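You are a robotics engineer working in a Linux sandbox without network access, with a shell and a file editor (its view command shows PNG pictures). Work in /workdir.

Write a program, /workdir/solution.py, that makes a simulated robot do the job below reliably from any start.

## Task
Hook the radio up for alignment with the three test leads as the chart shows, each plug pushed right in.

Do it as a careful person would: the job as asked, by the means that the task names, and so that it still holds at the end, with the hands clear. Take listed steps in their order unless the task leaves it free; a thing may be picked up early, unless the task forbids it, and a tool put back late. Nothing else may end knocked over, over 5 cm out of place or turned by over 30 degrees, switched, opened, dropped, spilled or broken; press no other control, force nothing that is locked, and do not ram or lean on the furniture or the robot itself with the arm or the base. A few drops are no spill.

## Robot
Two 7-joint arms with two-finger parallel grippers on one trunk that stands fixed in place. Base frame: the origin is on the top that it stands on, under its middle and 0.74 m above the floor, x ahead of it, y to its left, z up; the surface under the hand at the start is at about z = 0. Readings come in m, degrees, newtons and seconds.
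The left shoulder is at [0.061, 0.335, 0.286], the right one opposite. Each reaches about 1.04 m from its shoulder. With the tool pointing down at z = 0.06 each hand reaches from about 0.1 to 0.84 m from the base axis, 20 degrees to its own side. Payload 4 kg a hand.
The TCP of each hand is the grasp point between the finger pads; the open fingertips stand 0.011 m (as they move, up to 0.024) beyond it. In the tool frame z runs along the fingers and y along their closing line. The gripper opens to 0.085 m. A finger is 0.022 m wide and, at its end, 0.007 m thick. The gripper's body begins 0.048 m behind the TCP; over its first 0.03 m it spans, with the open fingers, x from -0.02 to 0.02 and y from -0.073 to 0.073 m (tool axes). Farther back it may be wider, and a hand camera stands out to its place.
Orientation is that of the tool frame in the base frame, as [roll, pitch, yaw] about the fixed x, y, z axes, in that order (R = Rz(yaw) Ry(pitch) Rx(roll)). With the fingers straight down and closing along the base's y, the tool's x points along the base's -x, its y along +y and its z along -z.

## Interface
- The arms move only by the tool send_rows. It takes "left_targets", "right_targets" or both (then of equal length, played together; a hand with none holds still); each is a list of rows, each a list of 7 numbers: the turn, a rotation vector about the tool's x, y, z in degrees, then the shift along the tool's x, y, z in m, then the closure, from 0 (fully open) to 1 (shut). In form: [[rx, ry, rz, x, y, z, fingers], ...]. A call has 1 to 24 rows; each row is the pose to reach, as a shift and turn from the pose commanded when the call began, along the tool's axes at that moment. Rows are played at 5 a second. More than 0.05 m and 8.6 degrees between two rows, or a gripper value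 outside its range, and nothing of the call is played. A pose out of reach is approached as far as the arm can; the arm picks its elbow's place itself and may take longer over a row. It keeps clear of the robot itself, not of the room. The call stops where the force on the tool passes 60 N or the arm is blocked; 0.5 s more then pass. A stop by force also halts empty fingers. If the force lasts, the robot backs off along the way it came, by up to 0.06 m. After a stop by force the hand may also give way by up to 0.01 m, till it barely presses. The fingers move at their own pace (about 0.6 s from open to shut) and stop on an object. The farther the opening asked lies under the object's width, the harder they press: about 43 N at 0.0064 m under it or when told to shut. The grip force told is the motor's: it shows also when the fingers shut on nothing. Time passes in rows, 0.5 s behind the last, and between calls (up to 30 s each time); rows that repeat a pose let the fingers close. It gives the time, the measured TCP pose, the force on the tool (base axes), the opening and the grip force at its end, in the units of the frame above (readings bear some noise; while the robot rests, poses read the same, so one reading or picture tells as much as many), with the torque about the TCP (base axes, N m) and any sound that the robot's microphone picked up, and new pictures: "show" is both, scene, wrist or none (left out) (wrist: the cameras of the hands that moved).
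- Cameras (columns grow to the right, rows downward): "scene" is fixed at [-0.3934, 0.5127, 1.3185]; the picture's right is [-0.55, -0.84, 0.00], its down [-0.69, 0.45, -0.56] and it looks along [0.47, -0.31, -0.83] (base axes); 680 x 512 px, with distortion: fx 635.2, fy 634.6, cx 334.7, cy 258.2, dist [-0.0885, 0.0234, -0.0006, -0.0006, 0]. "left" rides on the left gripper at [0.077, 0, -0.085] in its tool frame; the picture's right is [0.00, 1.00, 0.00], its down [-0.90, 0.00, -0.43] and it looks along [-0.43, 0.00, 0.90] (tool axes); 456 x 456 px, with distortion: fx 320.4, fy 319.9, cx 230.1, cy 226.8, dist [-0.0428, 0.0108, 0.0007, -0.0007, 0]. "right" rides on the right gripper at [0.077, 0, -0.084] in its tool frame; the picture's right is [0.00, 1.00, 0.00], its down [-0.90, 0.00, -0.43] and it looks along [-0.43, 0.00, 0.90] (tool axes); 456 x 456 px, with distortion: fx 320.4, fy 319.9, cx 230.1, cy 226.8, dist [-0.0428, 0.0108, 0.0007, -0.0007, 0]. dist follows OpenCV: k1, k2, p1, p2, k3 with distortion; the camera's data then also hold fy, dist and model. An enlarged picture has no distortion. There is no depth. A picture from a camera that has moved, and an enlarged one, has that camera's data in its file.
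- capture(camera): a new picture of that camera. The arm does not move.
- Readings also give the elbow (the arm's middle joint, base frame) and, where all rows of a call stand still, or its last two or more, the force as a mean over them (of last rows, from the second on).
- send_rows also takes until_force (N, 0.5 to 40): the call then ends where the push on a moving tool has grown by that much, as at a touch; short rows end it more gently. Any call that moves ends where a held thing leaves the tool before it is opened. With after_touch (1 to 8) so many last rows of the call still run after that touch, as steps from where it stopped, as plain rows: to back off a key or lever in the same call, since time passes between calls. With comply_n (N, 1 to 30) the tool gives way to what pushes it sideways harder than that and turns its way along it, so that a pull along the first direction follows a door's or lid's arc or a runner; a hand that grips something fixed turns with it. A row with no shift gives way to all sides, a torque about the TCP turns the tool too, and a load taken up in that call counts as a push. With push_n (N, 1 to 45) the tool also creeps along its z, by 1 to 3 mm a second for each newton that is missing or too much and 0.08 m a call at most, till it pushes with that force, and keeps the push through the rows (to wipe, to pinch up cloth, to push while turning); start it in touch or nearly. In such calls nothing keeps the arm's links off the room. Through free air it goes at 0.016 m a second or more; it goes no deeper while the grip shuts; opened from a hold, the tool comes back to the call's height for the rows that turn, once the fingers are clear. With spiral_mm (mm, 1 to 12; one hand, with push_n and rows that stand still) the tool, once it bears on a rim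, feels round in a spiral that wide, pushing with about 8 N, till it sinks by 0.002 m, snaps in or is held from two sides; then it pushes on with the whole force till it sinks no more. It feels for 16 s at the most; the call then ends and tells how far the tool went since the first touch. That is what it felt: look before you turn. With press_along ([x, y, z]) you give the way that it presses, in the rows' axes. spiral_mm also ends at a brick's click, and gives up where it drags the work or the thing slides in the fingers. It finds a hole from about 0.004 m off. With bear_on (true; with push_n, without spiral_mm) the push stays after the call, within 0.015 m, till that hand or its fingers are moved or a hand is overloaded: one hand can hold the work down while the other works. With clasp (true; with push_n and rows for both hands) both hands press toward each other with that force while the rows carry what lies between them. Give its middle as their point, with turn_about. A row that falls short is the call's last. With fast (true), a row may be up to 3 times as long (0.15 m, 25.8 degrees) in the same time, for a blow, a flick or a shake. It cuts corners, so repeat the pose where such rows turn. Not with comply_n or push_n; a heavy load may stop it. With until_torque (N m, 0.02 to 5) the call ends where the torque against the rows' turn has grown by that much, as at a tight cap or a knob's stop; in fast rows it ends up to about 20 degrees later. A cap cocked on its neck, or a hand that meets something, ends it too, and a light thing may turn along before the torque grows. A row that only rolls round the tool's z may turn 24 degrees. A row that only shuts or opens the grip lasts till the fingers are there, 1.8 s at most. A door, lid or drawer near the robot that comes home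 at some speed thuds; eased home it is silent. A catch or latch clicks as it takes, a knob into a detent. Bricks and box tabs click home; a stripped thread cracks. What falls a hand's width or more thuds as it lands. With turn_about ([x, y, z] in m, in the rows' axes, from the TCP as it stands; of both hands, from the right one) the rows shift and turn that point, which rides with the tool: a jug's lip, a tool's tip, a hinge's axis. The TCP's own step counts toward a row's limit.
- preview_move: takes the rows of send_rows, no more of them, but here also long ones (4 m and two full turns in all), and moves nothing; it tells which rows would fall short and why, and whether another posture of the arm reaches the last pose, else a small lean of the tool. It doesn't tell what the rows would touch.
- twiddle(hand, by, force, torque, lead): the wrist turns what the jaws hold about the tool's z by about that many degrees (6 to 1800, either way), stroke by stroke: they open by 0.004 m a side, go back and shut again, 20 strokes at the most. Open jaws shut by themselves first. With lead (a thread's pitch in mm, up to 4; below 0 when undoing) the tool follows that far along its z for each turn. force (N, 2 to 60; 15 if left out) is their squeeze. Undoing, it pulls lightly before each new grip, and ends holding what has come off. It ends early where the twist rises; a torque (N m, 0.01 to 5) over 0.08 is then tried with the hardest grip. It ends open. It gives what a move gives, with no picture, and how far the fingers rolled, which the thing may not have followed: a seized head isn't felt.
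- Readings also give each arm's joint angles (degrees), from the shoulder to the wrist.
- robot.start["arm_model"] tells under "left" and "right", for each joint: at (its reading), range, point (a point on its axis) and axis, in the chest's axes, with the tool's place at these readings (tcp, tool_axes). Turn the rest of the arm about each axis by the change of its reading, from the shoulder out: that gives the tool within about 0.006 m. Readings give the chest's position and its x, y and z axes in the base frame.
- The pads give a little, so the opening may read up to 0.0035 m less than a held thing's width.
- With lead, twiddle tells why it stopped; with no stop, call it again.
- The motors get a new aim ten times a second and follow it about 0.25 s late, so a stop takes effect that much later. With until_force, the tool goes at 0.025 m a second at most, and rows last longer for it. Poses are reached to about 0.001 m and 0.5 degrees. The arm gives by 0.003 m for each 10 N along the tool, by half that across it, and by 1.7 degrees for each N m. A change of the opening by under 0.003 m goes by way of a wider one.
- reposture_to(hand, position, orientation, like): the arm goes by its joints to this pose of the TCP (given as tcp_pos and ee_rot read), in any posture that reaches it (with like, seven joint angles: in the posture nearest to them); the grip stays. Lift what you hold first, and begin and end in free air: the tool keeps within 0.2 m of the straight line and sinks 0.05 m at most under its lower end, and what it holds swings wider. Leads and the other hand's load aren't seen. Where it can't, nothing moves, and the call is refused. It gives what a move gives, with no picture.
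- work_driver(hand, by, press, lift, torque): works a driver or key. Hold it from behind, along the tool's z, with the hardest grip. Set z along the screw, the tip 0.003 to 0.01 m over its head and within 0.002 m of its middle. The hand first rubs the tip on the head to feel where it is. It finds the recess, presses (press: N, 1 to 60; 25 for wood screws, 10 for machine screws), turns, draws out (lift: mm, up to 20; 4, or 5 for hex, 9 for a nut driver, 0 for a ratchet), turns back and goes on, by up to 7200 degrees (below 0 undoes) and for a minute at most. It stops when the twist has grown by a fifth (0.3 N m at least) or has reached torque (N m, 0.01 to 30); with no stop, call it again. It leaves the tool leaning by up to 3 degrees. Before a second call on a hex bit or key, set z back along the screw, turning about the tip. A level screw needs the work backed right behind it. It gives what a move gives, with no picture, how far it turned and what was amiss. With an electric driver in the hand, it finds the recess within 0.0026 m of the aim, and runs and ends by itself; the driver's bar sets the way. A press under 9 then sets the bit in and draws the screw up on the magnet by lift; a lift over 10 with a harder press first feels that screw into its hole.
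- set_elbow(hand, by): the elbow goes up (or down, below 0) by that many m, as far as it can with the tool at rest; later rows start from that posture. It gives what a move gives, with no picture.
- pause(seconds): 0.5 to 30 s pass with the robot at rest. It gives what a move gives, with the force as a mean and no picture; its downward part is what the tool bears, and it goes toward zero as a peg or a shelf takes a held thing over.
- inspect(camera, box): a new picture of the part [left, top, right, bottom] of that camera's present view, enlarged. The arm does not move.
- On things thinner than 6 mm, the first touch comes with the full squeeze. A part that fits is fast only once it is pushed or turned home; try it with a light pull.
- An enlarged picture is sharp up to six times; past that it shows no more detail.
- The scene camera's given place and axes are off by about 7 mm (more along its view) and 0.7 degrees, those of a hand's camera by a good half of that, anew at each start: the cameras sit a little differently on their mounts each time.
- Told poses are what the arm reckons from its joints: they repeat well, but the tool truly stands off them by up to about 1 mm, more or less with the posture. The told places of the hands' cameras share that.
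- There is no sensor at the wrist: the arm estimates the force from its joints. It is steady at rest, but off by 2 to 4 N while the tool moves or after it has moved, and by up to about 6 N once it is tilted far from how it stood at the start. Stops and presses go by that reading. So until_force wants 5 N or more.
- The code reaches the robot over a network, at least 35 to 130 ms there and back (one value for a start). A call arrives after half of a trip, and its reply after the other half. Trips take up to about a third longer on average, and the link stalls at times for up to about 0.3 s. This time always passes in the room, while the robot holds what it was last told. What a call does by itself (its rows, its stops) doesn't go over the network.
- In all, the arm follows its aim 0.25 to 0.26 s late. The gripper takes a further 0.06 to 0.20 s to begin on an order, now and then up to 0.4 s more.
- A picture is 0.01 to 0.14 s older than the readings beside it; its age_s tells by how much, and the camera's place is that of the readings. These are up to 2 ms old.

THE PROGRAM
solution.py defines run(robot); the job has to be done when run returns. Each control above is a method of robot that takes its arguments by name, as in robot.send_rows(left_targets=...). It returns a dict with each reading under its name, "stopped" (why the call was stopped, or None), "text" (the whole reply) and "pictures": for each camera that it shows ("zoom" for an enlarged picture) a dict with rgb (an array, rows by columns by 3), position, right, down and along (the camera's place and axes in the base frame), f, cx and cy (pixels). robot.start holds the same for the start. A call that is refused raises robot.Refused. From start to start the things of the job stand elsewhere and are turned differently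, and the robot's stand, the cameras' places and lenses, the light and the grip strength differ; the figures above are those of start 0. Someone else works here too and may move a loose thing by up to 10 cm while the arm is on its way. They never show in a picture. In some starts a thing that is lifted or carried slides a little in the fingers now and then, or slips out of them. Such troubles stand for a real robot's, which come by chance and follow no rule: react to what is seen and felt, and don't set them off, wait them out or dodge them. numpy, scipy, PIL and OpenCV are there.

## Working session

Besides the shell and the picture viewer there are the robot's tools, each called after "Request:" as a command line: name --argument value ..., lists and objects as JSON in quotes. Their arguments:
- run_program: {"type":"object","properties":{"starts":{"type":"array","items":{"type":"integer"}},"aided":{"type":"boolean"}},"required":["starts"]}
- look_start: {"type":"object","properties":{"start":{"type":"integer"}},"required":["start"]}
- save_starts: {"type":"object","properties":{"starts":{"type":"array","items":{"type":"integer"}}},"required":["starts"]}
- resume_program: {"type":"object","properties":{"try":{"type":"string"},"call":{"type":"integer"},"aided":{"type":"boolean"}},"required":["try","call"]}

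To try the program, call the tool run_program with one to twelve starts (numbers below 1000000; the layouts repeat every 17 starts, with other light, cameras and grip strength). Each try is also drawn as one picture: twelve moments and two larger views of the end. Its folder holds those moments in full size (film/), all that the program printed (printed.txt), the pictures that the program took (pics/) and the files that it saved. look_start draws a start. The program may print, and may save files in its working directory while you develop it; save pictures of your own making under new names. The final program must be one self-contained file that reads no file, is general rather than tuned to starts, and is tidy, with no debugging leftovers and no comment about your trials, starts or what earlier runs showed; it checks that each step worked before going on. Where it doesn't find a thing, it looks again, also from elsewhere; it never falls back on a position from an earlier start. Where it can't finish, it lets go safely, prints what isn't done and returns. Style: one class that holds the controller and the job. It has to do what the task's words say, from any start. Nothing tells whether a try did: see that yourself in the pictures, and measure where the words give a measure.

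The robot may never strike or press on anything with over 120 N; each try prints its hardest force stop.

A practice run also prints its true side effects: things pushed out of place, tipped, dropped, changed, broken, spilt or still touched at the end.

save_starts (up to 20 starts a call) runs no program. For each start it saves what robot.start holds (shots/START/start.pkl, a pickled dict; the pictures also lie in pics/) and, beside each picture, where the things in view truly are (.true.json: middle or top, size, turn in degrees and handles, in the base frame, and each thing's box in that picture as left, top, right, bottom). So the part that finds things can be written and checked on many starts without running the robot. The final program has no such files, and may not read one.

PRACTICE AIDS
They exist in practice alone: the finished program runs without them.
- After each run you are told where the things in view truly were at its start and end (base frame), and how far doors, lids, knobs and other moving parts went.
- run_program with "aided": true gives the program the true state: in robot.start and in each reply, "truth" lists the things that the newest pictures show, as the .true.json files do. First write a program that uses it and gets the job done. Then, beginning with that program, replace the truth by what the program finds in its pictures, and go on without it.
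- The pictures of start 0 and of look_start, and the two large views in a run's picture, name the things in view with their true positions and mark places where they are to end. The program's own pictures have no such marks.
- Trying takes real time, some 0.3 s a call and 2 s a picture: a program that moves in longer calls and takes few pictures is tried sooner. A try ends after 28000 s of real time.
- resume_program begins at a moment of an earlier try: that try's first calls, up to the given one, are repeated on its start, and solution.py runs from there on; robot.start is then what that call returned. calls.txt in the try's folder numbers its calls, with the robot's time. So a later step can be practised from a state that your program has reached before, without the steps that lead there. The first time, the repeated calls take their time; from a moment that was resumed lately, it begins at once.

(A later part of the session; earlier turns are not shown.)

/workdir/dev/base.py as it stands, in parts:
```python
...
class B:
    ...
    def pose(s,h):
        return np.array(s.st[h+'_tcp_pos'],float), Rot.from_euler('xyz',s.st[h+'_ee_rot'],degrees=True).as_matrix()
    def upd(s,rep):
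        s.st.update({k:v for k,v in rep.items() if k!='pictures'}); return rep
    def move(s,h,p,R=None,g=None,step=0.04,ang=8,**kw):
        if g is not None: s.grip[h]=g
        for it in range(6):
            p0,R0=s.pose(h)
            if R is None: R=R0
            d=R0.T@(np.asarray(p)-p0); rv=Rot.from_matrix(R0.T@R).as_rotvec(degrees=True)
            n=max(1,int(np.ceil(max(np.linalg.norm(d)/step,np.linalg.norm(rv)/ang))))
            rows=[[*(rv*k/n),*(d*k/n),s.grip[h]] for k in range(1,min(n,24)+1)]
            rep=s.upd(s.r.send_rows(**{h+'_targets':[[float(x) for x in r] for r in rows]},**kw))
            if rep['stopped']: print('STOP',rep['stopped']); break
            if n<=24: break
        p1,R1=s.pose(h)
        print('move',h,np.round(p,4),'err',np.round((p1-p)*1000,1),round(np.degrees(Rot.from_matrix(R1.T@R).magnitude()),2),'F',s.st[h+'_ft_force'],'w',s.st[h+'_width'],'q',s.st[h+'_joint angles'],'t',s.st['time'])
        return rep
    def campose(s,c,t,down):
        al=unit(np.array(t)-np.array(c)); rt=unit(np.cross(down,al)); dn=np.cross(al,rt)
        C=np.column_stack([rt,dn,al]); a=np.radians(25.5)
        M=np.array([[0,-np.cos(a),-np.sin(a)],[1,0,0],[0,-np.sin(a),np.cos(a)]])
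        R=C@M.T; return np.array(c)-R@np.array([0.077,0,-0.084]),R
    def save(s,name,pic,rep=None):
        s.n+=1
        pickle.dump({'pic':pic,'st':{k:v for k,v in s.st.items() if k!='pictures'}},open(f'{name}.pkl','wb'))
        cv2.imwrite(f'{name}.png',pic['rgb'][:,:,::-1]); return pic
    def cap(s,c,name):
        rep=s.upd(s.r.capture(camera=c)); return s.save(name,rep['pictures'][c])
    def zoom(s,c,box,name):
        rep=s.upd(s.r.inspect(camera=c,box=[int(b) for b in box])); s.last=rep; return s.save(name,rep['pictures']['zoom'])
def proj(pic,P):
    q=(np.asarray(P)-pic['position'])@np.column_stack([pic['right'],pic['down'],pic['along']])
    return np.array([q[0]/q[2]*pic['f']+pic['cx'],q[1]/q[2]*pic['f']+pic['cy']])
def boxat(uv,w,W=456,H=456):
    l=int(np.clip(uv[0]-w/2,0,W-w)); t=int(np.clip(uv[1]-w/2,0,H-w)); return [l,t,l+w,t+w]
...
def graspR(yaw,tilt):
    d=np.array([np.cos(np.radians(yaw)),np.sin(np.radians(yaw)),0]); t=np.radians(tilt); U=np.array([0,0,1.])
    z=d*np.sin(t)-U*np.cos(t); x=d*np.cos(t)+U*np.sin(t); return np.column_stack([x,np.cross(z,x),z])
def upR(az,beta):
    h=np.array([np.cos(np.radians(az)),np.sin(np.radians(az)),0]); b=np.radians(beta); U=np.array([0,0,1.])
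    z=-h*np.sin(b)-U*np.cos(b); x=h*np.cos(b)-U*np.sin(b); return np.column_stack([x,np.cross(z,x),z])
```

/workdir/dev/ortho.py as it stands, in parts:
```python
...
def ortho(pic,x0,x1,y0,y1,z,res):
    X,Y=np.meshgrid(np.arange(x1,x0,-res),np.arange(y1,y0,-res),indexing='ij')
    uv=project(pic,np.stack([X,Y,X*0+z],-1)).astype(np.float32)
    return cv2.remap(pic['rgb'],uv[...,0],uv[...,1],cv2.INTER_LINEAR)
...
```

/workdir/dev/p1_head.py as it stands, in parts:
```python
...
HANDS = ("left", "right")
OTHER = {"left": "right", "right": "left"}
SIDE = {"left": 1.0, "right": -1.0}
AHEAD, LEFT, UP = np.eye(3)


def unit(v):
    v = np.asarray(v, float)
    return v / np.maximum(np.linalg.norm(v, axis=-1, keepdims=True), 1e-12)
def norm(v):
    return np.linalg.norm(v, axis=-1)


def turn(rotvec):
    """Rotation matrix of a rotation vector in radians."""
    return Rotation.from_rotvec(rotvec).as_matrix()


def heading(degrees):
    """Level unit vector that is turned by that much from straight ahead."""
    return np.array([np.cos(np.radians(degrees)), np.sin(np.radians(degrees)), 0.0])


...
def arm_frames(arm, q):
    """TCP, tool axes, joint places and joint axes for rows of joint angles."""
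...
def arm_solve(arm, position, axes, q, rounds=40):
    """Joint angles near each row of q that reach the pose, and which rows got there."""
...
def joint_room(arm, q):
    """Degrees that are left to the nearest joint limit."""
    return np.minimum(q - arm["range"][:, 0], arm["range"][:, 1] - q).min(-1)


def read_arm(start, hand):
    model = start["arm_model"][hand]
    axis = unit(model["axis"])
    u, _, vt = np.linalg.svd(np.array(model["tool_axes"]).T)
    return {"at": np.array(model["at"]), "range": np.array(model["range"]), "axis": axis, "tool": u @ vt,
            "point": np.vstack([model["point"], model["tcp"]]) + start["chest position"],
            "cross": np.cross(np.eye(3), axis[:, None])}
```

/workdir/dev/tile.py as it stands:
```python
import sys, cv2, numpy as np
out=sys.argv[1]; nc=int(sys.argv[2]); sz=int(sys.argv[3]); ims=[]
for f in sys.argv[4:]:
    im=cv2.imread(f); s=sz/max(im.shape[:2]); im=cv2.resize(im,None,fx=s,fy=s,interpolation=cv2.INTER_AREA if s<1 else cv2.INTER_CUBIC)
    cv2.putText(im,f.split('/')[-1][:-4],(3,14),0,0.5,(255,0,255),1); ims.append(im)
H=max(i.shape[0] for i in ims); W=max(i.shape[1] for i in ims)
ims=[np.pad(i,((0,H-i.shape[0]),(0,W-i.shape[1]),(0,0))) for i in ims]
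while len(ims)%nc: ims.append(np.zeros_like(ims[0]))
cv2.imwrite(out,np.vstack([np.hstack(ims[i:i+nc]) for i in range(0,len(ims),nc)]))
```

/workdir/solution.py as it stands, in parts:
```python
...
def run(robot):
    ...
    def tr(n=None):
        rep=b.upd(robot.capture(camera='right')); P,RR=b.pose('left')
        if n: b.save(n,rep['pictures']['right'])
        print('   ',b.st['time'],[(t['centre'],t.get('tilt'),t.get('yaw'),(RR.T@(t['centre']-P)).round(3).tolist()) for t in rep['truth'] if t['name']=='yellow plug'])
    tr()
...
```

```bash
cd /workdir/runs/006_start0; head -16 printed.txt | cut -c1-220; python3 /workdir/dev/tile.py /workdir/dev/v.png 4 400 r1.png r6.png l6.png s2.png
```

```text
rp right [-15.  15. -49.  81.  11.  89. 147.] -> [-14.5  -1.2 -49.   90.2  -0.9  90.6 145.4] dq [-2.5 -0.3 -2.2  0.1 -0.1 -0.1  0.4] err [-0.5 -0.6  0.5] dt 1.5 None []
rp right [-17.  -2. -51.  90.  -1.  90. 146.] -> [ -42.6   25.8 -110.1  133.    42.5   13.9  162.9] dq [ 0.9  0.8  0.1 -0.1  2.8  0.7 -2.7] err [-0.   0.  -0.4] dt 4.5 None []
move left [0.42 0.25 0.3 ] err [-0.4  0.   0.5] 0.0 F [-1.3, 0.9, -1.5] w 0.0851 q [-6.0, 10.5, -21.9, 97.0, 4.0, 73.2, 163.1] t 7.4
rp left [ -6.  10. -22.  97.   4.  73. 163.] -> [-16.9  53.  -47.8  99.   30.4 103.5 162.1] dq [-0.4  0.2 -0.4 -0.3  0.   0.3 -0.3] err [0.5 0.2 0.1] dt 2.6 None []
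move left [0.3048 0.3608 0.0433] err [ 0.2 -0.  -0.8] 0.16 F [1.0, 0.5, -0.6] w 0.0388 q [-14.0, 68.0, -42.0, 98.9, 39.1, 91.8, 157.5] t 12.0
move left [0.3048 0.3608 0.0233] err [ 0.5 -0.2  0.2] 0.16 F [0.6, 1.2, 0.6] w 0.0388 q [-13.6, 70.2, -41.1, 98.3, 40.3, 90.4, 157.1] t 13.3
move left [0.3048 0.3608 0.0233] err [-0.6  0.3  0.5] 0.61 F [1.9, -0.1, -2.0] w 0.0388 q [-13.6, 69.7, -41.1, 99.1, 40.6, 89.7, 156.5] t 14.1
move left [0.3048 0.3608 0.0233] err [-0.7  0.3  0.5] 0.2 F [2.9, 0.3, -1.9] w 0.014 q [-13.7, 70.1, -41.1, 98.5, 40.3, 90.3, 157.1] t 15.3
    15.3 [([0.281, 0.374, 0.007], 90, -120.0, [0.001, -0.0, 0.031]), ([0.254, 0.326, 0.007], 90, -119.0, [0.001, -0.055, 0.031])]
move left [0.3048 0.3608 0.1233] err [ 0.4 -0.4 -0.4] 0.12 F [1.1, 0.4, -0.8] w 0.0136 q [-16.1, 58.8, -46.2, 99.8, 33.8, 98.7, 159.8] t 17.0
    17.0 [([0.282, 0.373, 0.106], 90, -120.0, [0.001, -0.001, 0.031]), ([0.251, 0.321, 0.007], 90, -119.0, [-0.079, -0.061, 0.089])]
move left [0.3  0.33 0.3 ] err [-0.1 -1.1 -0.5] 0.32 F [1.1, 0.3, -1.7] w 0.0136 q [-51.1, 31.4, -90.6, 103.7, 26.4, 98.1, 163.4] t 19.5
    19.5 [([0.289, 0.335, 0.27], 56, -120.0, [0.001, -0.0, 0.032]), ([0.246, 0.316, 0.014], 70, 32.0, [-0.061, -0.039, 0.282])]
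REFUSED left [-51.1  31.4 -90.6 103.7  26.4  98.1 163.4] [-118.   19. -107.   99.  -17.   93.  -82.] it found no way there; nothing moved
    19.5 [([0.289, 0.335, 0.27], 56, -120.0, [0.001, -0.0, 0.032]), ([0.246, 0.316, 0.014], 72, 35.0, [-0.061, -0.039, 0.282])]
    19.5 [([0.289, 0.335, 0.27], 56, -120.0, [0.001, -0.0, 0.032]), ([0.246, 0.316, 0.013], 72, 36.0, [-0.062, -0.039, 0.283])]
```

View /workdir/dev/v.png

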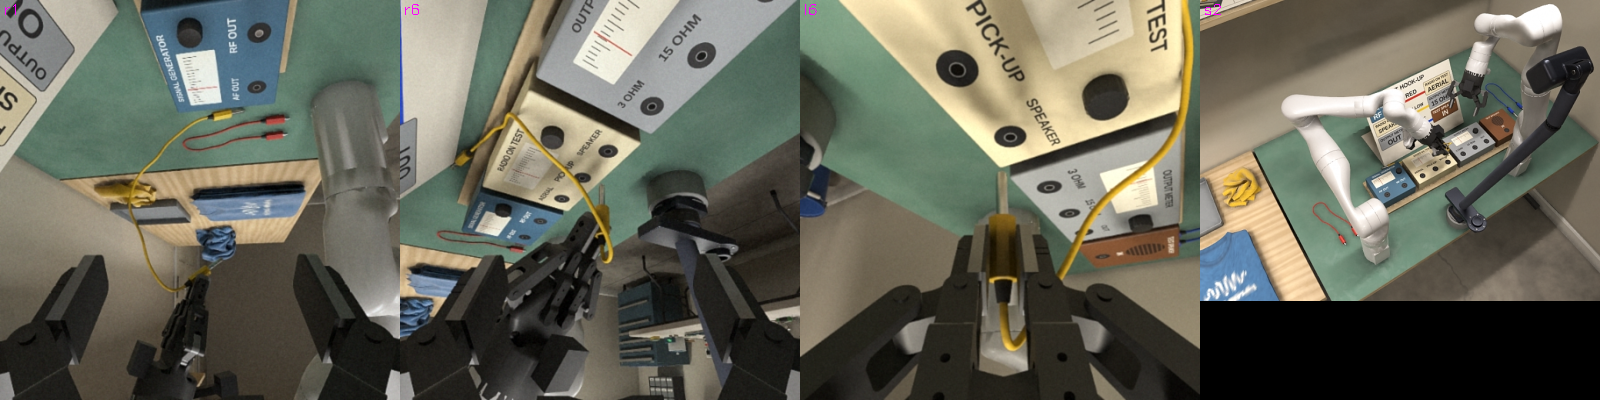

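```bash
cd /workdir; cat > dev/t.py <<'E'
import sys,pickle; sys.path.insert(0,'dev')
from p1_head import *
np.set_printoptions(suppress=True,linewidth=200)
s=pickle.load(open('shots/0/start.pkl','rb')); arms={h:read_arm(s,h) for h in HANDS}
D=[('left',[6.9, 17.7, -24.5, 91.6, 7.6, 72.5, 147.3],[1.2, -4.9, -24.1, 102.8, -2.0, 81.8, 155.0]),
('left',[1.2, -4.9, -24.1, 102.8, -2.0, 81.8, 155.0],[-25.8, 21.6, -25.4, 112.7, 9.5, 73.8, 175.2]),
('left',[-25.8, 21.6, -25.4, 112.7, 9.5, 73.8, 175.2],[12.9, 23.4, -39.1, 104.2, -2.3, 71.6, 129.6]),
('right',[-15.4, 15.0, -49.1, 80.8, 11.3, 89.2, 147.2],[-28.7, 18.0, -46.5, 102.8, 3.1, 93.1, 159.5]),
('right',[-15.4, 15.0, -49.1, 80.8, 11.3, 89.2, 147.2],[-17.1, -1.4, -51.4, 90.3, -1.0, 90.5, 145.7]),
('right',[-17.1, -1.4, -51.4, 90.3, -1.0, 90.5, 145.7],[125.1, -46.0, 42.1, 118.0, 32.2, 51.8, 175.5]),
('left',[-4.9, -7.9, -9.9, 115.0, -1.5, 72.7, 175.5],[154.2, -67.7, 117.6, 102.4, 40.9, 107.2, 147.8]),
('left',[153.8, -67.5, 117.4, 102.5, 40.9, 107.0, 148.2],[153.9, -46.3, 118.9, 96.6, 28.0, 117.5, 161.6]),
('left',[-16.1, 58.8, -46.2, 99.8, 33.8, 98.7, 159.8],[-51.1, 31.4, -90.6, 103.7, 26.4, 98.1, 163.4]),
('left',[-51.1, 31.4, -90.6, 103.7, 26.4, 98.1, 163.4],[-1.6, 77.4, -105.4, 122.9, 73.4, 60.7, 175.7])]
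for h,a,b in D:
    arm=arms[h]; p,R,_,_=arm_frames(arm,np.array([a,b])); rv=Rotation.from_matrix(R[1]@R[0].T).as_rotvec(); q=np.array([a])
    for t in np.linspace(0,1,41)[1:]:
        for k in range(30):
            q,ok=arm_solve(arm,p[0]+t*(p[1]-p[0]),turn(rv*t)@R[0],q,1); q=np.clip(q,arm['range'][:,0]-.5,arm['range'][:,1]+.5)
            if ok.all(): break
    print(h,b,(q[0]-b).round(1))
E
python3 dev/t.py
```

```text
left [1.2, -4.9, -24.1, 102.8, -2.0, 81.8, 155.0] [ 0.3  0.   0.3  0.   0.  -0.  -0. ]
left [-25.8, 21.6, -25.4, 112.7, 9.5, 73.8, 175.2] [ 0.6 -0.1  0.8  0.  -0.2 -0.1  0.3]
left [12.9, 23.4, -39.1, 104.2, -2.3, 71.6, 129.6] [ 0.7 -0.3  1.1  0.  -0.5  0.   0.5]
right [-28.7, 18.0, -46.5, 102.8, 3.1, 93.1, 159.5] [-0.1  0.  -0.2 -0.   0.   0.  -0.1]
right [-17.1, -1.4, -51.4, 90.3, -1.0, 90.5, 145.7] [-0.4  0.  -0.4 -0.  -0.  -0.   0. ]
right [125.1, -46.0, 42.1, 118.0, 32.2, 51.8, 175.5] [-0.  0.  0.  0. -0. -0.  0.]
left [154.2, -67.7, 117.6, 102.4, 40.9, 107.2, 147.8] [-156.6  118.4 -139.7   -2.1  -16.7  -16.8   27.7]
left [153.9, -46.3, 118.9, 96.6, 28.0, 117.5, 161.6] [-0.1 -0.2 -0.3  0.   0.   0.  -0.2]
left [-51.1, 31.4, -90.6, 103.7, 26.4, 98.1, 163.4] [ 1.1 -9.7 12.1  0.  -5.7 -4.9 12.1]
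left [-1.6, 77.4, -105.4, 122.9, 73.4, 60.7, 175.7] [-0.  -0.1  0.1  0.  -0.  -0.1 -0.2]
```

```bash
cd /workdir; cat > dev/p2_room.py <<'E'


def arm_postures(arm, position, axes, near, rng, seeds):
    """Postures for each of several poses: the joint angles, and the pose that each row reaches."""
    which = np.repeat(np.arange(len(position)), seeds)
    q = rng.uniform(arm["range"][:, 0], arm["range"][:, 1], (len(which), 7))
    q[::seeds] = near
    q, reached = arm_solve(arm, position[which], axes[which], q, 30)
    q, which = q[reached], which[reached]
    if not len(q):
        return q, which
    q = np.vstack([q, q * [1, -1, 1, 1, 1, 1, 1] + [180, 0, 180, 0, 0, 0, 0]])
    q = np.vstack([q, q * [1, 1, 1, 1, 1, -1, 1] + [0, 0, 0, 0, 180, 0, 180]])
    which = np.tile(which, 4)
    q, reached = arm_solve(arm, position[which], axes[which], q, 5)
    q = (q + 180) % 360 - 180
    reached &= joint_room(arm, q) > JOINT_MARGIN
    return q[reached], which[reached]


def arm_follow(arm, q, positions, axes):
    """Postures that the arm takes along paths of poses (paths by steps), and which paths it can follow."""
    q = np.broadcast_to(q, (len(positions), 7))
    limit = np.minimum(JOINT_MARGIN, joint_room(arm, q) - 1)
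    track, followed = [], np.ones(len(q), bool)
    for k in range(positions.shape[1]):
        after, reached = arm_solve(arm, positions[:, k], axes[:, k], q, 4)
        followed &= reached & (np.abs(after - q).max(1) < 20) & (joint_room(arm, after) > limit)
        track.append(after)
        q = after
    return np.stack(track, 1), followed


def tool_balls(opening):
    """Balls (x, y, z, radius) in the tool frame that cover wrist, cameras, gripper and fingers."""
    half = opening / 2
    reach = FINGERTIP - 0.013 * (opening / FULL_OPENING) ** 2
    balls = [(0, 0, z, 0.05) for z in (-0.26, -0.22, -0.18, -0.145)]
    balls += [(0, 0, -0.112, 0.047), (0.083, 0, -0.098, 0.027), (0.055, 0, -0.152, 0.03)]
    for s in (-1, 1):
        balls += [(0.055, s * 0.03, -0.152, 0.03), (0, s * 0.02, -0.078, 0.028), (0, s * 0.05, -0.075, 0.027),
                  (0, s * (0.03 + half / 2), -0.045, 0.025), (0, s * (half + 0.012), reach - 0.045, 0.017),
                  (0, s * (half + 0.006), reach - 0.024, 0.012)]
        balls += [(x, s * (half + 0.004), reach - 0.004, 0.004) for x in (-0.007, 0.007)]
    return np.array(balls)


def arm_balls(arm, q, tool):
    """Centres and radii of balls that cover the arm: 5 of the column, 6 upper arm, 6 forearm, then the tool."""
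    tcp, axes, places, _ = arm_frames(arm, q)
    shoulder, elbow, wrist = places[:, 1:2], places[:, 3:4], places[:, 5:6]
    share = np.linspace(0, 1, 7)[1:, None]
    column = shoulder - UP * np.linspace(0.25, 0, 5)[:, None]
    centres = np.concatenate([column, shoulder + share * (elbow - shoulder), elbow + share * (wrist - elbow),
                              tcp[:, None] + tool[:, :3] @ axes.transpose(0, 2, 1)], 1)
    radii = np.r_[[0.055] * 4, 0.07, [0.06] * 5, 0.075, [0.055] * 5, 0.06, tool[:, 3]]
    return centres.astype(np.float32), radii.astype(np.float32)


def ball_gap(centres, radii, other_centres, other_radii):
    """Least gap between two sets of balls, for each posture."""
    squared = ((centres ** 2).sum(-1)[..., None] + (other_centres ** 2).sum(-1)[..., None, :]
               - 2 * centres @ np.swapaxes(other_centres, -1, -2))
    return ((np.sqrt(np.maximum(squared, 0)) - other_radii).min(-1) - radii).min(-1)


def box(low, high, origin=np.zeros(3), axes=np.eye(3)):
    """A box between two corners of a frame, as its middle, axes and half sizes."""
    low, high = np.array(low, float), np.array(high, float)
    return origin + axes @ (low + high) / 2, axes, np.abs(high - low) / 2


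def box_distance(points, boxes):
    """Distance of points from the nearest box; below zero inside."""
    flat = np.ascontiguousarray(np.reshape(points, (-1, 3)).T, np.float32)
    nearest = np.full(flat.shape[1], np.inf, np.float32)
    for middle, axes, half in boxes:
        out = np.abs(np.float32(axes.T) @ flat - np.float32(axes.T @ middle)[:, None]) - np.float32(half)[:, None]
        distance = np.sqrt((np.maximum(out, 0) ** 2).sum(0)) + np.minimum(out.max(0), 0)
        nearest = np.minimum(nearest, distance)
    return nearest.reshape(np.shape(points)[:-1])
E
python3 - <<'E'
s=open('dev/p1_head.py').read()
s=s.replace('AHEAD, LEFT, UP = np.eye(3)\n','AHEAD, LEFT, UP = np.eye(3)\nJOINT_MARGIN = 5.0\nFINGERTIP = 0.024\nFULL_OPENING = 0.085\n')
open('dev/p1_head.py','w').write(s)
E
cat > dev/e4.py <<'E'
def run(robot):
    b=B(robot); U=UP; rng=np.random.default_rng(0)
    arms={h:read_arm(robot.start,h) for h in HANDS}
    boxes=[box([-1,-2,-1],[2,2,0]),box([.72,-2,-1],[2,2,2]),box([-2,-2,-1],[2,-.76,2]),box([.44,-2,.69],[1,2,1.2]),box([.16,-.46,0],[.3,.23,.08]),box([.25,-.46,0],[.3,.23,.1]),box([-.4,-.06,0],[.06,.06,1]),
       box([0,-.215,0],[.1,.215,.305],np.array([.345,-.091,0]),turn(LEFT*np.radians(30)))]
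    def clear(h,Q):
        c,r=arm_balls(arms[h],Q.reshape(-1,7),tool_balls(b.st[h+'_width'])); o=OTHER[h]
        c2,r2=arm_balls(arms[o],np.array(b.st[o+'_joint angles']),tool_balls(b.st[o+'_width']))
        g=np.minimum((box_distance(c[:,5:],boxes)-r[5:]).min(1),ball_gap(c[:,5:],r[5:],c2[0],r2)-.01)
        return np.minimum(g,ball_gap(c[:,15:],r[15:],c[:,:9],r[:9])-.005).reshape(Q.shape[:-1])
    def rp(h,p,R):
        q0=np.array(b.st[h+'_joint angles']); t0=b.st['time']
        Q,_=arm_postures(arms[h],np.array([p]),R[None],q0,rng,80)
        el=arm_frames(arms[h],Q)[2][:,3]
        cl=clear(h,q0+(Q-q0)[:,None]*np.linspace(0,1,15)[:,None]).min(1)
        k=np.argmin(norm(Q-q0)*.2-np.minimum(joint_room(arms[h],Q),25)*2-300*el[:,2]-3000*np.minimum(cl,.02)); q=Q[k]
        try:
            rep=b.upd(robot.reposture_to(hand=h,position=[float(x) for x in p],orientation=Rot.from_matrix(R).as_euler('xyz',degrees=True).tolist(),like=q.tolist()))
            print('rp',h,cl[k].round(3),q0.round(0),'->',q.round(0),'dq',np.abs(b.st[h+'_joint angles']-q).max().round(1),'dt',round(b.st['time']-t0,1),rep['stopped'])
        except robot.Refused as e: print('REFUSED',h,cl[k],q0,q.round(0),e)
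    def carry(h,p,R,n=40):
        arm=arms[h]; q0=np.array(b.st[h+'_joint angles']); p0,R0=b.pose(h); p=np.array(p)
        Q,_=arm_postures(arm,np.array([p]),R[None],q0,rng,40)
        t=np.linspace(0,1,n+1)[1:,None]; t=t*t*(3-2*t)
        RR=arm_frames(arm,(q0+(Q-q0)[:,None]*t).reshape(-1,7))[1].reshape(len(Q),n,3,3)
        P=np.broadcast_to(p0+t*(p-p0),(len(Q),n,3))
        T,ok=arm_follow(arm,q0,P,RR); cl=clear(h,T).min(1)
        cost=norm(np.diff(T,axis=1)).sum(1)*.2-np.minimum(joint_room(arm,T[:,-1]),25)*2-3000*np.minimum(cl,.02)+1e4*~ok
        k=np.argmin(cost); print('carry',h,len(Q),ok.sum(),(ok&(cl>0)).sum(),cl[k].round(3),T[k,-1].round(0))
        for i in range(0,n,24):
            p0,R0=b.pose(h)
            rows=[[*Rot.from_matrix(R0.T@RR[k,j]).as_rotvec(degrees=True).tolist(),*(R0.T@(P[k,j]-p0)).tolist(),b.grip[h]] for j in range(i,min(n,i+24))]
            rep=b.upd(robot.send_rows(**{h+'_targets':rows}))
            if rep['stopped']: print('STOP',rep['stopped']); break
        print('   dq',np.abs(b.st[h+'_joint angles']-T[k,-1]).max().round(1),b.st['time'])
    def tr(n=None):
        rep=b.upd(robot.capture(camera='right')); P,RR=b.pose('left')
        if n: b.save(n,rep['pictures']['right'])
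        print('   ',b.st['time'],[(t['centre'],t.get('tilt'),t.get('yaw')) for t in rep['truth'] if t['name']=='yellow plug'])
    rp('right',*b.campose([0.30,-0.25,0.25],[0.2,0.0,0.12],U))
    yaw=150; d=heading(yaw)
    R=graspR(yaw,55); corner=np.array([0.282,0.374,0.0005])-d*0.013
    p=corner-R@np.array([-0.011,0,0.024])
    b.move('left',[0.42,0.25,0.3])
    rp('left',p+U*0.15,R)
    b.move('left',p+U*0.02,R,step=0.02,g=0.55)
    b.move('left',p,R,step=0.005)
    b.move('left',p,R,g=1)
    b.move('left',p+U*0.1,R,step=0.02)
    carry('left',[0.28,0.33,0.5],upR(90,20),48)
    carry('left',[0.22,0.0,0.52],upR(90,20),24); tr('r1')
    for k in range(14):
        tr(); 
        if k<8:
            import time; time.sleep(0.2)
        else: b.upd(robot.pause(seconds=1))
    tr('r2'); b.cap('scene','s'); b.cap('left','l2')
    rp('left',[0.22,0.0,0.52],upR(70,35)); tr('r3')
    s=np.array([0.1945,-0.0705,0.08]); R=upR(50,35)
    carry('left',s+U*0.07-R@np.array([-0.004,0,0.023]),R,24); tr('r4'); b.cap('left','l4')
E
cat dev/base.py dev/p1_head.py dev/p2_room.py dev/e4.py > solution.py
```

```text
(no output)
```

Request:
run_program --starts '[0]' --aided true

```text
start 0: the program crashed; ended at 20 s after 8 calls; force stops 0; side effects: tr yellow a is still touched; picture: runs/007_start0/film.png
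truly, at the start (base frame, m): red test lead middle [0.27, 0.414, 0.003]; red plug middle [0.16, 0.415, 0.007], turned -88.0 degrees; red plug middle [0.162, 0.36, 0.007], turned -88.0 degrees; yellow test lead middle [0.376, 0.29, 0.003]; yellow plug middle [0.282, 0.374, 0.007], turned -120.0 degrees; yellow plug middle [0.254, 0.326, 0.007], turned -119.0 degrees; blue test lead middle [0.402, -0.556, 0.003]; blue plug middle [0.279, -0.527, 0.007], turned -91.0 degrees; blue plug middle [0.278, -0.582, 0.007], turned -91.0 degrees; signal generator middle [0.239, 0.155, 0.046], turned -91.0 degrees; hook-up chart middle [0.446, -0.091, 0.133], turned -89.0 degrees; portable radio middle [0.234, -0.025, 0.046], turned -91.0 degrees; output meter middle [0.229, -0.22, 0.046], turned -91.0 degrees; test board middle [0.232, -0.113, 0.006], turned -91.0 degrees; test speaker middle [0.225, -0.39, 0.04], turned -91.0 degrees
truly, at the end (base frame, m): red test lead middle [0.27, 0.414, 0.003]; red plug middle [0.16, 0.415, 0.007], turned -88.0 degrees; red plug middle [0.162, 0.36, 0.007], turned -88.0 degrees; yellow test lead middle [0.375, 0.301, 0.037]; yellow plug middle [0.282, 0.373, 0.107], turned -120.0 degrees; yellow plug middle [0.251, 0.321, 0.007], turned -119.0 degrees; blue test lead middle [0.402, -0.556, 0.003]; blue plug middle [0.279, -0.527, 0.007], turned -91.0 degrees; blue plug middle [0.278, -0.582, 0.007], turned -91.0 degrees; output meter middle [0.229, -0.22, 0.046], turned -91.0 degrees; portable radio middle [0.234, -0.025, 0.046], turned -91.0 degrees; signal generator middle [0.239, 0.155, 0.046], turned -91.0 degrees; test board middle [0.232, -0.113, 0.006], turned -91.0 degrees; hook-up chart middle [0.446, -0.091, 0.133],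 turned -89.0 degrees; test speaker middle [0.225, -0.39, 0.04], turned -91.0 degrees; yellow polishing cloth middle [0.569, 0.661, 0.017], its own corners [[0.551, 0.666, 0.001], [0.525, 0.591, 0.001], [0.628, 0.652, 0.001], [0.66, 0.713, 0.001]], 22% lying open
rp right -0.039 [-15.  15. -49.  81.  11.  89. 147.] -> [-33.  11. -38. 128. 145. -61. 129.] dq 2.6 dt 9.7 None
move left [0.42 0.25 0.3 ] err [-0.7  0.1  0.5] 0.0 F [-0.2, -1.9, -0.6] w 0.0851 q [-6.0, 10.4, -21.9, 97.1, 4.0, 73.3, 163.2] t 11.1
rp left 0.023 [ -6.  10. -22.  97.   4.  73. 163.] -> [-13.  50. -40.  99.  28. 101. 168.] dq 0.7 dt 2.6 None
move left [0.3048 0.3608 0.0433] err [-0.8 -0.9 -0.4] 0.28 F [2.8, 1.2, -1.1] w 0.0388 q [-10.6, 65.1, -35.6, 99.2, 35.4, 88.3, 162.0] t 15.6
move left [0.3048 0.3608 0.0233] err [ 0.4  0.6 -0.1] 0.41 F [1.4, 0.4, 0.2] w 0.0388 q [-9.9, 67.4, -34.6, 98.6, 37.0, 86.9, 161.4] t 16.9
move left [0.3048 0.3608 0.0233] err [-0.1 -0.   0.5] 0.54 F [2.2, -0.9, -0.9] w 0.014 q [-10.5, 67.1, -34.9, 98.8, 36.7, 86.5, 161.6] t 18.2
move left [0.3048 0.3608 0.1233] err [ 0.8 -0.5  0.2] 0.25 F [2.9, -0.5, -4.3] w 0.014 q [-12.6, 55.9, -39.4, 99.7, 31.0, 96.1, 164.5] t 19.7
carry left 27 0 0 0.036 [ -6.  -9.  15.  82. -18. 113. -75.]
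Traceback (most recent call last):
  File "solution.py", line 293, in run
    carry('left',[0.28,0.33,0.5],upR(90,20),48)
    ~~~~~^^^^^^^^^^^^^^^^^^^^^^^^^^^^^^^^^^^^^^
  File "solution.py", line 276, in carry
    rep=b.upd(robot.send_rows(**{h+'_targets':rows}))
              ~~~~~~~~~~~~~~~^^^^^^^^^^^^^^^^^^^^^^^
Refused: row 14 steps farther than a row can; nothing moved
```

```bash
cd /workdir; cat > dev/mock0.py <<'E'
import sys,pickle,numpy as np; sys.path.insert(0,'.')
import solution as S
from scipy.spatial.transform import Rotation as Rot
class M:
    class Refused(Exception): pass
    def __init__(s):
        s.start=pickle.load(open('shots/0/start.pkl','rb')); s.arms={h:S.read_arm(s.start,h) for h in S.HANDS}; s.st=dict(s.start); s.st['truth']=[]
        s.st['pictures']['zoom']=s.st['pictures']['left']
    def set(s,h,q):
        p,R,_,_=S.arm_frames(s.arms[h],q); s.st[h+'_tcp_pos']=p[0].round(4).tolist(); s.st[h+'_ee_rot']=Rot.from_matrix(R[0]).as_euler('xyz',degrees=True).tolist(); s.st[h+'_joint angles']=np.ravel(q).round(1).tolist()
    def send_rows(s,**k):
        for h in S.HANDS:
            if h+'_targets' in k:
                r=np.array(k[h+'_targets']); q=np.array(s.st[h+'_joint angles']); p,R,_,_=S.arm_frames(s.arms[h],q)
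                T,ok=S.arm_follow(s.arms[h],q,(p+r[:,3:6]@R[0].T)[None],(R[0]@Rot.from_rotvec(r[:,:3],degrees=True).as_matrix())[None]); s.set(h,T[0,-1]); s.st[h+'_width']=max(.014,.085*(1-r[-1,6]))
        return s.st
    def reposture_to(s,hand,position,orientation,like): s.set(hand,np.array(like)); return s.st
    def capture(s,**k): return s.st
    pause=inspect=set_elbow=capture
S.B.save=lambda s,n,p:p
S.run(M())
E
python3 - <<'E'
s=open('dev/e4.py').read()
s=s.replace("def rp(h,p,R):","def rp(h,p,R,neg=0):").replace("-300*el[:,2]","-300*el[:,2]+neg*Q[:,6]")
s=s.replace("rp('left',p+U*0.15,R)","rp('left',p+U*0.15,R,1)")
s=s.replace("    rp('right',*b.campose([0.30,-0.25,0.25],[0.2,0.0,0.12],U))","    b.move('right',[.4,-.3,.36]); rp('right',*b.campose([0.36,-0.28,0.28],[0.2,0.0,0.14],U))")
s=s.replace("carry('left',[0.28,0.33,0.5],upR(90,20),48)","carry('left',[0.30,0.30,0.5],upR(160,20),24)")
s=s.replace("upR(90,20),24","upR(100,20),24")
open('dev/e4.py','w').write(s)
E
cat dev/base.py dev/p1_head.py dev/p2_room.py dev/e4.py > solution.py; python3 dev/mock0.py | grep -v '\[\]' | cut -c1-170
```

```text
move right [ 0.4  -0.3   0.36] err [0.1 0.1 0. ] 0.1 F [0.0, 0.0, 0.0] w 0.085 q [-35.7, 7.0, -45.7, 91.6, 5.0, 83.5, 169.6] t 0.0
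rp right -0.015 [-36.   7. -46.  92.   5.  84. 170.] -> [ -9.  14.  -5. 115. -33.  79. -42.] dq 0.0 dt 0.0 None
move left [0.42 0.25 0.3 ] err [-0.4  0.  -0.1] 0.17 F [0.0, 0.0, 0.0] w 0.085 q [-5.7, 10.6, -21.8, 97.0, 4.1, 73.3, 163.1] t 0.0
rp left 0.023 [ -6.  11. -22.  97.   4.  73. 163.] -> [  32.   45.   33.  101.    4.   88. -149.] dq 0.0 dt 0.0 None
move left [0.3048 0.3608 0.0433] err [ 0.4 -0.6  0. ] 0.11 F [0.0, 0.0, 0.0] w 0.03825 q [29.7, 60.6, 28.2, 100.9, -2.5, 74.0, -151.0] t 0.0
move left [0.3048 0.3608 0.0233] err [-0.1  0.1 -0.3] 0.03 F [0.0, 0.0, 0.0] w 0.03825 q [29.3, 63.1, 27.6, 100.3, -3.4, 72.3, -151.3] t 0.0
move left [0.3048 0.3608 0.0233] err [-0.1 -0.1  0.4] 0.06 F [0.0, 0.0, 0.0] w 0.014 q [29.3, 63.1, 27.6, 100.3, -3.4, 72.3, -151.3] t 0.0
move left [0.3048 0.3608 0.1233] err [-0.1 -0.  -0.3] 0.03 F [0.0, 0.0, 0.0] w 0.014 q [31.3, 50.9, 31.0, 101.9, 1.2, 82.2, -150.0] t 0.0
carry left 36 4 4 0.063 [  -2.  -21.    0.   90.   -7.   92. -159.]
   dq 0.1 0.0
carry left 43 18 18 0.079 [  17.   -4.  -35.   74.  -11.   92. -155.]
   dq 0.1 0.0
rp left 0.08 [  17.   -4.  -35.   74.  -11.   92. -155.] -> [  25.   -4.  -10.   82.  -34.   92. -109.] dq 0.0 dt 0.0 None
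carry left 71 32 32 0.057 [ 30.  26. -19. 118. -43.  41. -63.]
   dq 0.0 0.0
```

Request:
run_program --starts '[0]' --aided true

```text
start 0: the program ran to its end; ended at 69 s after 39 calls; force stops 0; side effects: tr yellow a is still touched; picture: runs/008_start0/film.png
truly, at the start (base frame, m): red test lead middle [0.27, 0.414, 0.003]; red plug middle [0.16, 0.415, 0.007], turned -88.0 degrees; red plug middle [0.162, 0.36, 0.007], turned -88.0 degrees; yellow test lead middle [0.376, 0.29, 0.003]; yellow plug middle [0.282, 0.374, 0.007], turned -120.0 degrees; yellow plug middle [0.254, 0.326, 0.007], turned -119.0 degrees; blue test lead middle [0.402, -0.556, 0.003]; blue plug middle [0.279, -0.527, 0.007], turned -91.0 degrees; blue plug middle [0.278, -0.582, 0.007], turned -91.0 degrees; signal generator middle [0.239, 0.155, 0.046], turned -91.0 degrees; hook-up chart middle [0.446, -0.091, 0.133], turned -89.0 degrees; portable radio middle [0.234, -0.025, 0.046], turned -91.0 degrees; output meter middle [0.229, -0.22, 0.046], turned -91.0 degrees; test board middle [0.232, -0.113, 0.006], turned -91.0 degrees; test speaker middle [0.225, -0.39, 0.04], turned -91.0 degrees
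truly, at the end (base frame, m): red test lead middle [0.27, 0.414, 0.003]; red plug middle [0.16, 0.415, 0.007], turned -88.0 degrees; red plug middle [0.162, 0.36, 0.007], turned -88.0 degrees; yellow test lead middle [0.183, -0.154, 0.126]; yellow plug middle [0.196, -0.071, 0.139], turned 141.0 degrees; yellow plug middle [0.197, -0.063, 0.075], turned 149.0 degrees; blue test lead middle [0.402, -0.556, 0.003]; blue plug middle [0.279, -0.527, 0.007], turned -91.0 degrees; blue plug middle [0.278, -0.582, 0.007], turned -91.0 degrees; portable radio middle [0.234, -0.025, 0.046], turned -91.0 degrees; test board middle [0.232, -0.113, 0.006], turned -91.0 degrees; output meter middle [0.229, -0.22, 0.046], turned -91.0 degrees; hook-up chart middle [0.446, -0.091, 0.133], turned -89.0 degrees; signal generator middle [0.239, 0.155, 0.046], turned -91.0 degrees; test speaker middle [0.225, -0.39, 0.04], turned -91.0 degrees
.  97.   4.  73. 163.] -> [  32.   45.   33.  101.    4.   88. -149.] dq 1.5 dt 16.4 None
move left [0.3048 0.3608 0.0433] err [-1.2  0.4 -0.7] 0.3 F [1.9, 0.3, -0.4] w 0.0388 q [30.3, 61.2, 29.3, 100.9, -3.2, 74.2, -150.1] t 33.0
move left [0.3048 0.3608 0.0233] err [0.6 0.4 0.7] 0.2 F [0.8, 1.7, -0.9] w 0.0388 q [30.0, 63.5, 28.9, 100.0, -4.2, 72.7, -150.1] t 34.4
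move left [0.3048 0.3608 0.0233] err [ 0.1 -0.3 -0.2] 0.32 F [1.2, 0.3, -2.1] w 0.014 q [30.0, 63.2, 28.8, 100.5, -4.4, 72.1, -150.1] t 35.6
move left [0.3048 0.3608 0.1233] err [ 0.2 -0.9  0.3] 0.1 F [2.2, 0.7, -3.1] w 0.014 q [32.6, 51.3, 33.2, 101.9, 0.1, 82.2, -148.4] t 37.4
carry left 36 3 3 0.063 [  -1.  -21.    1.   90.   -7.   92. -160.]
   dq 2.5 42.8
carry left 43 18 18 0.079 [  17.   -4.  -36.   74.  -11.   92. -155.]
   dq 0.5 48.2
    48.2 [([0.222, -0.009, 0.489], 16, -169.0), ([0.263, -0.059, 0.17], 1, 56.0)]
    48.2 [([0.222, -0.009, 0.489], 16, -169.0), ([0.274, -0.056, 0.171], 3, 58.0)]
    48.2 [([0.222, -0.008, 0.489], 16, -169.0), ([0.28, -0.042, 0.172], 4, 60.0)]
    48.2 [([0.222, -0.008, 0.489], 16, -169.0), ([0.23, -0.039, 0.169], 5, 54.0)]
    48.2 [([0.222, -0.008, 0.489], 16, -169.0), ([0.204, -0.05, 0.171], 8, 49.0)]
    48.2 [([0.222, -0.008, 0.489], 16, -169.0), ([0.231, -0.062, 0.17], 4, 51.0)]
    48.2 [([0.222, -0.008, 0.489], 16, -169.0), ([0.271, -0.058, 0.171], 2, 57.0)]
    48.2 [([0.222, -0.008, 0.489], 16, -169.0), ([0.276, -0.043, 0.171], 3, 59.0)]
    48.2 [([0.222, -0.008, 0.489], 16, -169.0), ([0.24, -0.035, 0.169], 4, 55.0)]
    48.2 [([0.222, -0.008, 0.489], 16, -169.0), ([0.211, -0.046, 0.17], 8, 50.0)]
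    52.0 [([0.222, -0.008, 0.489], 16, -169.0), ([0.236, -0.063, 0.17], 3, 52.0)]
    53.6 [([0.222, -0.008, 0.489], 16, -169.0), ([0.268, -0.055, 0.171], 2, 57.0)]
    55.2 [([0.222, -0.008, 0.489], 16, -169.0), ([0.246, -0.034, 0.168], 3, 56.0)]
    56.8 [([0.222, -0.008, 0.489], 16, -169.0), ([0.222, -0.048, 0.169], 6, 52.0)]
    58.4 [([0.222, -0.008, 0.489], 16, -169.0), ([0.247, -0.063, 0.17], 2, 54.0)]
    60.0 [([0.222, -0.008, 0.489], 16, -169.0), ([0.245, -0.049, 0.169], 2, 54.0)]
rp left 0.08 [  17.   -4.  -36.   74.  -11.   92. -155.] -> [  25.   -4.  -10.   82.  -34.   92. -109.] dq 7.1 dt 3.4 None
    63.4 [([0.214, -0.015, 0.493], 1, 161.0), ([0.24, -0.049, 0.177], 3, 34.0)]
carry left 71 32 32 0.057 [ 25.  27. -25. 118. -39.  40. -66.]
   dq 6.6 68.9
    68.9 [([0.196, -0.071, 0.139], 1, 141.0), ([0.197, -0.063, 0.075], 90, 150.0)]
```

```bash
cd /workdir/runs; cd $(ls -d 0* | tail -1); python3 /workdir/dev/tile.py /workdir/dev/v.png 4 400 r2.png s.png r4.png l4.png
```

```text
(no output)
```

View /workdir/dev/v.png

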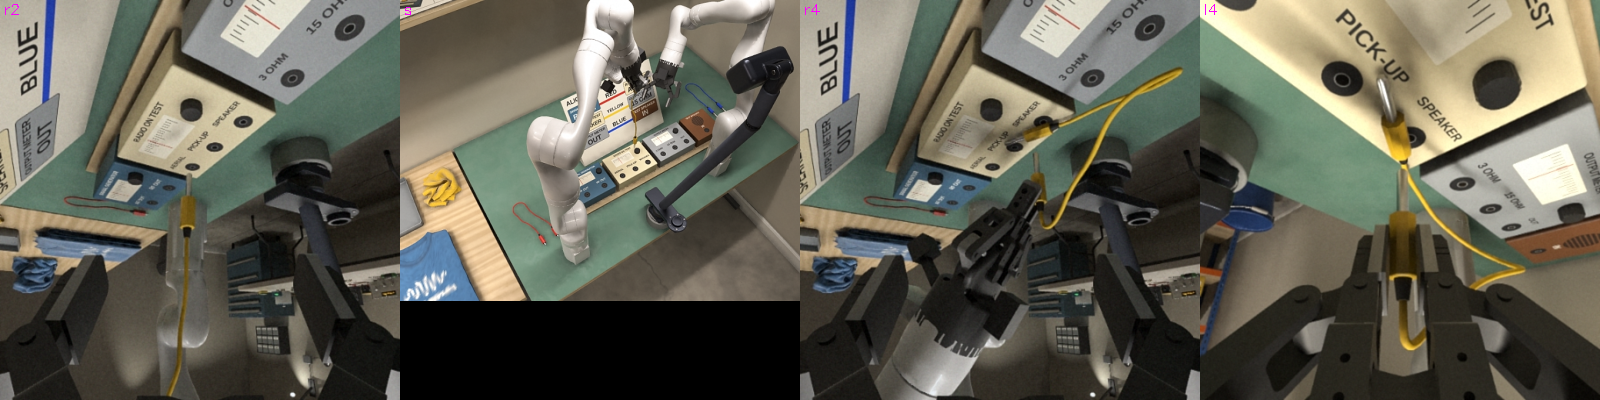

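```bash
cd /workdir; tail -6 runs/008_start0/calls.txt; cat > dev/t.py <<'E'
import sys; sys.path.insert(0,'dev')
from ortho import *
L=lambda n: pickle.load(open(f'runs/003_start0/{n}.pkl','rb'))['pic']
for n in ['b_board','c_board']:
    p=L(n); im=ortho(p,.12,.34,-.5,.28,.068,.0005); g=cv2.GaussianBlur(im.max(2).astype(np.float32),(0,0),1)
    bg=cv2.medianBlur(im.max(2),91); m=(g<.72*bg).astype(np.uint8); cs,_=cv2.findContours(m,cv2.RETR_EXTERNAL,1)
    for c in cs:
        if 1100<cv2.contourArea(c)<2700:
            (u,v),(a,b),_=cv2.fitEllipse(c)
            if b<1.3*a: print(n,round(.34-v*.0005,4),round(.28-u*.0005,4),round(a*.5,1),round(b*.5,1))
    cv2.imwrite(f'dev/{n}.png',im[:,:,::-1])
E
python3 dev/t.py; python3 dev/tile.py dev/v.png 1 1300 dev/b_board.png dev/c_board.png
python3 - <<'E'
s=open('dev/e4.py').read()
i=s.index("    b.move('right',[.4,-.3,.36])")
s=s[:i]+'''
    def say(rep,h):
        print('   >',rep['time'],rep[h+'_tcp_pos'],rep[h+'_ee_rot'],'F',rep[h+'_ft_force'],'w',rep[h+'_width'],rep['stopped'],[l for l in rep['text'].split('\\n') if not l.startswith(('left_','right_','chest','time','left joints','right joints'))]); b.upd(rep)
    def rows(h,ds,**k):
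        R=b.pose(h)[1]
        if 'push_n' in k: k['press_along']=(R.T@-U).tolist()
        say(robot.send_rows(**{h+'_targets':[[0,0,0,*(R.T@np.array(d,float)).tolist(),b.grip[h]] for d in ds]},**k),h)
'''
open('dev/e5h.py','w').write(s)
open('dev/e5.py','w').write(s+'''
    R=upR(-50,35); mid=np.array([-0.0013,0,0.0206])
    rp('right',np.array([.24,-.05,.18])-R@mid-R[:,2]*.08,R)
    for k in range(3): rows('right',[[0,0,0]])
    for k in range(3): rows('right',[[0.0003,0,0]])
    b.upd(robot.pause(seconds=20)); tr('a'); 
    rep=robot.capture(camera='right'); c=min([t['centre'] for t in rep['truth'] if t['name']=='yellow plug'],key=lambda c:c[2])+U*.01
    b.move('right',c-R@mid,R,step=.01); b.cap('right','b')
    b.move('right',c-R@mid,R,g=1); tr('c'); b.zoom('right',[170,170,300,300],'cz')
    s=np.array([0.193,-0.083,0.068]); R=upR(50,35); d=R.T@-U
    mid1=np.array([-0.0046,0,0.0229])
    carry('left',np.array([.2,.02,.3]),R,24); tr('d')
    carry('right',np.array([.26,-.19,.24]),upR(-50,20),24); tr('e')
    carry('left',s+U*0.052-R@mid1,R,24); tr('f'); p=b.cap('left','g')
    b.zoom('left',boxat(proj(p,s+U*.03),190),'gz'); p=b.cap('right','f');  b.zoom('right',boxat(proj(p,s+U*.03),110),'fz'); b.cap('scene','s')
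''')
E
cat dev/base.py dev/p1_head.py dev/p2_room.py dev/e5.py > solution.py
```

```text
34 60.2 s capture
35 63.4 s reposture_to
36 63.4 s capture
37 68.9 s send_rows
38 68.9 s capture
39 69.0 s capture
b_board 0.1927 -0.078 20.8 20.9
b_board 0.1937 -0.0204 20.9 21.0
b_board 0.1948 0.0375 20.6 20.8
b_board 0.1962 0.1165 20.3 20.6
b_board 0.1975 0.1897 20.3 20.4
b_board 0.2555 -0.074 23.9 29.6
b_board 0.259 0.1017 24.3 26.7
c_board 0.1897 -0.3879 20.7 20.8
c_board 0.192 -0.2805 20.8 21.0
c_board 0.1932 -0.222 21.0 21.0
c_board 0.1944 -0.1634 20.8 21.2
c_board 0.1959 -0.0905 21.2 21.5
c_board 0.2548 -0.2741 23.6 24.2
c_board 0.2588 -0.081 24.2 29.9
```

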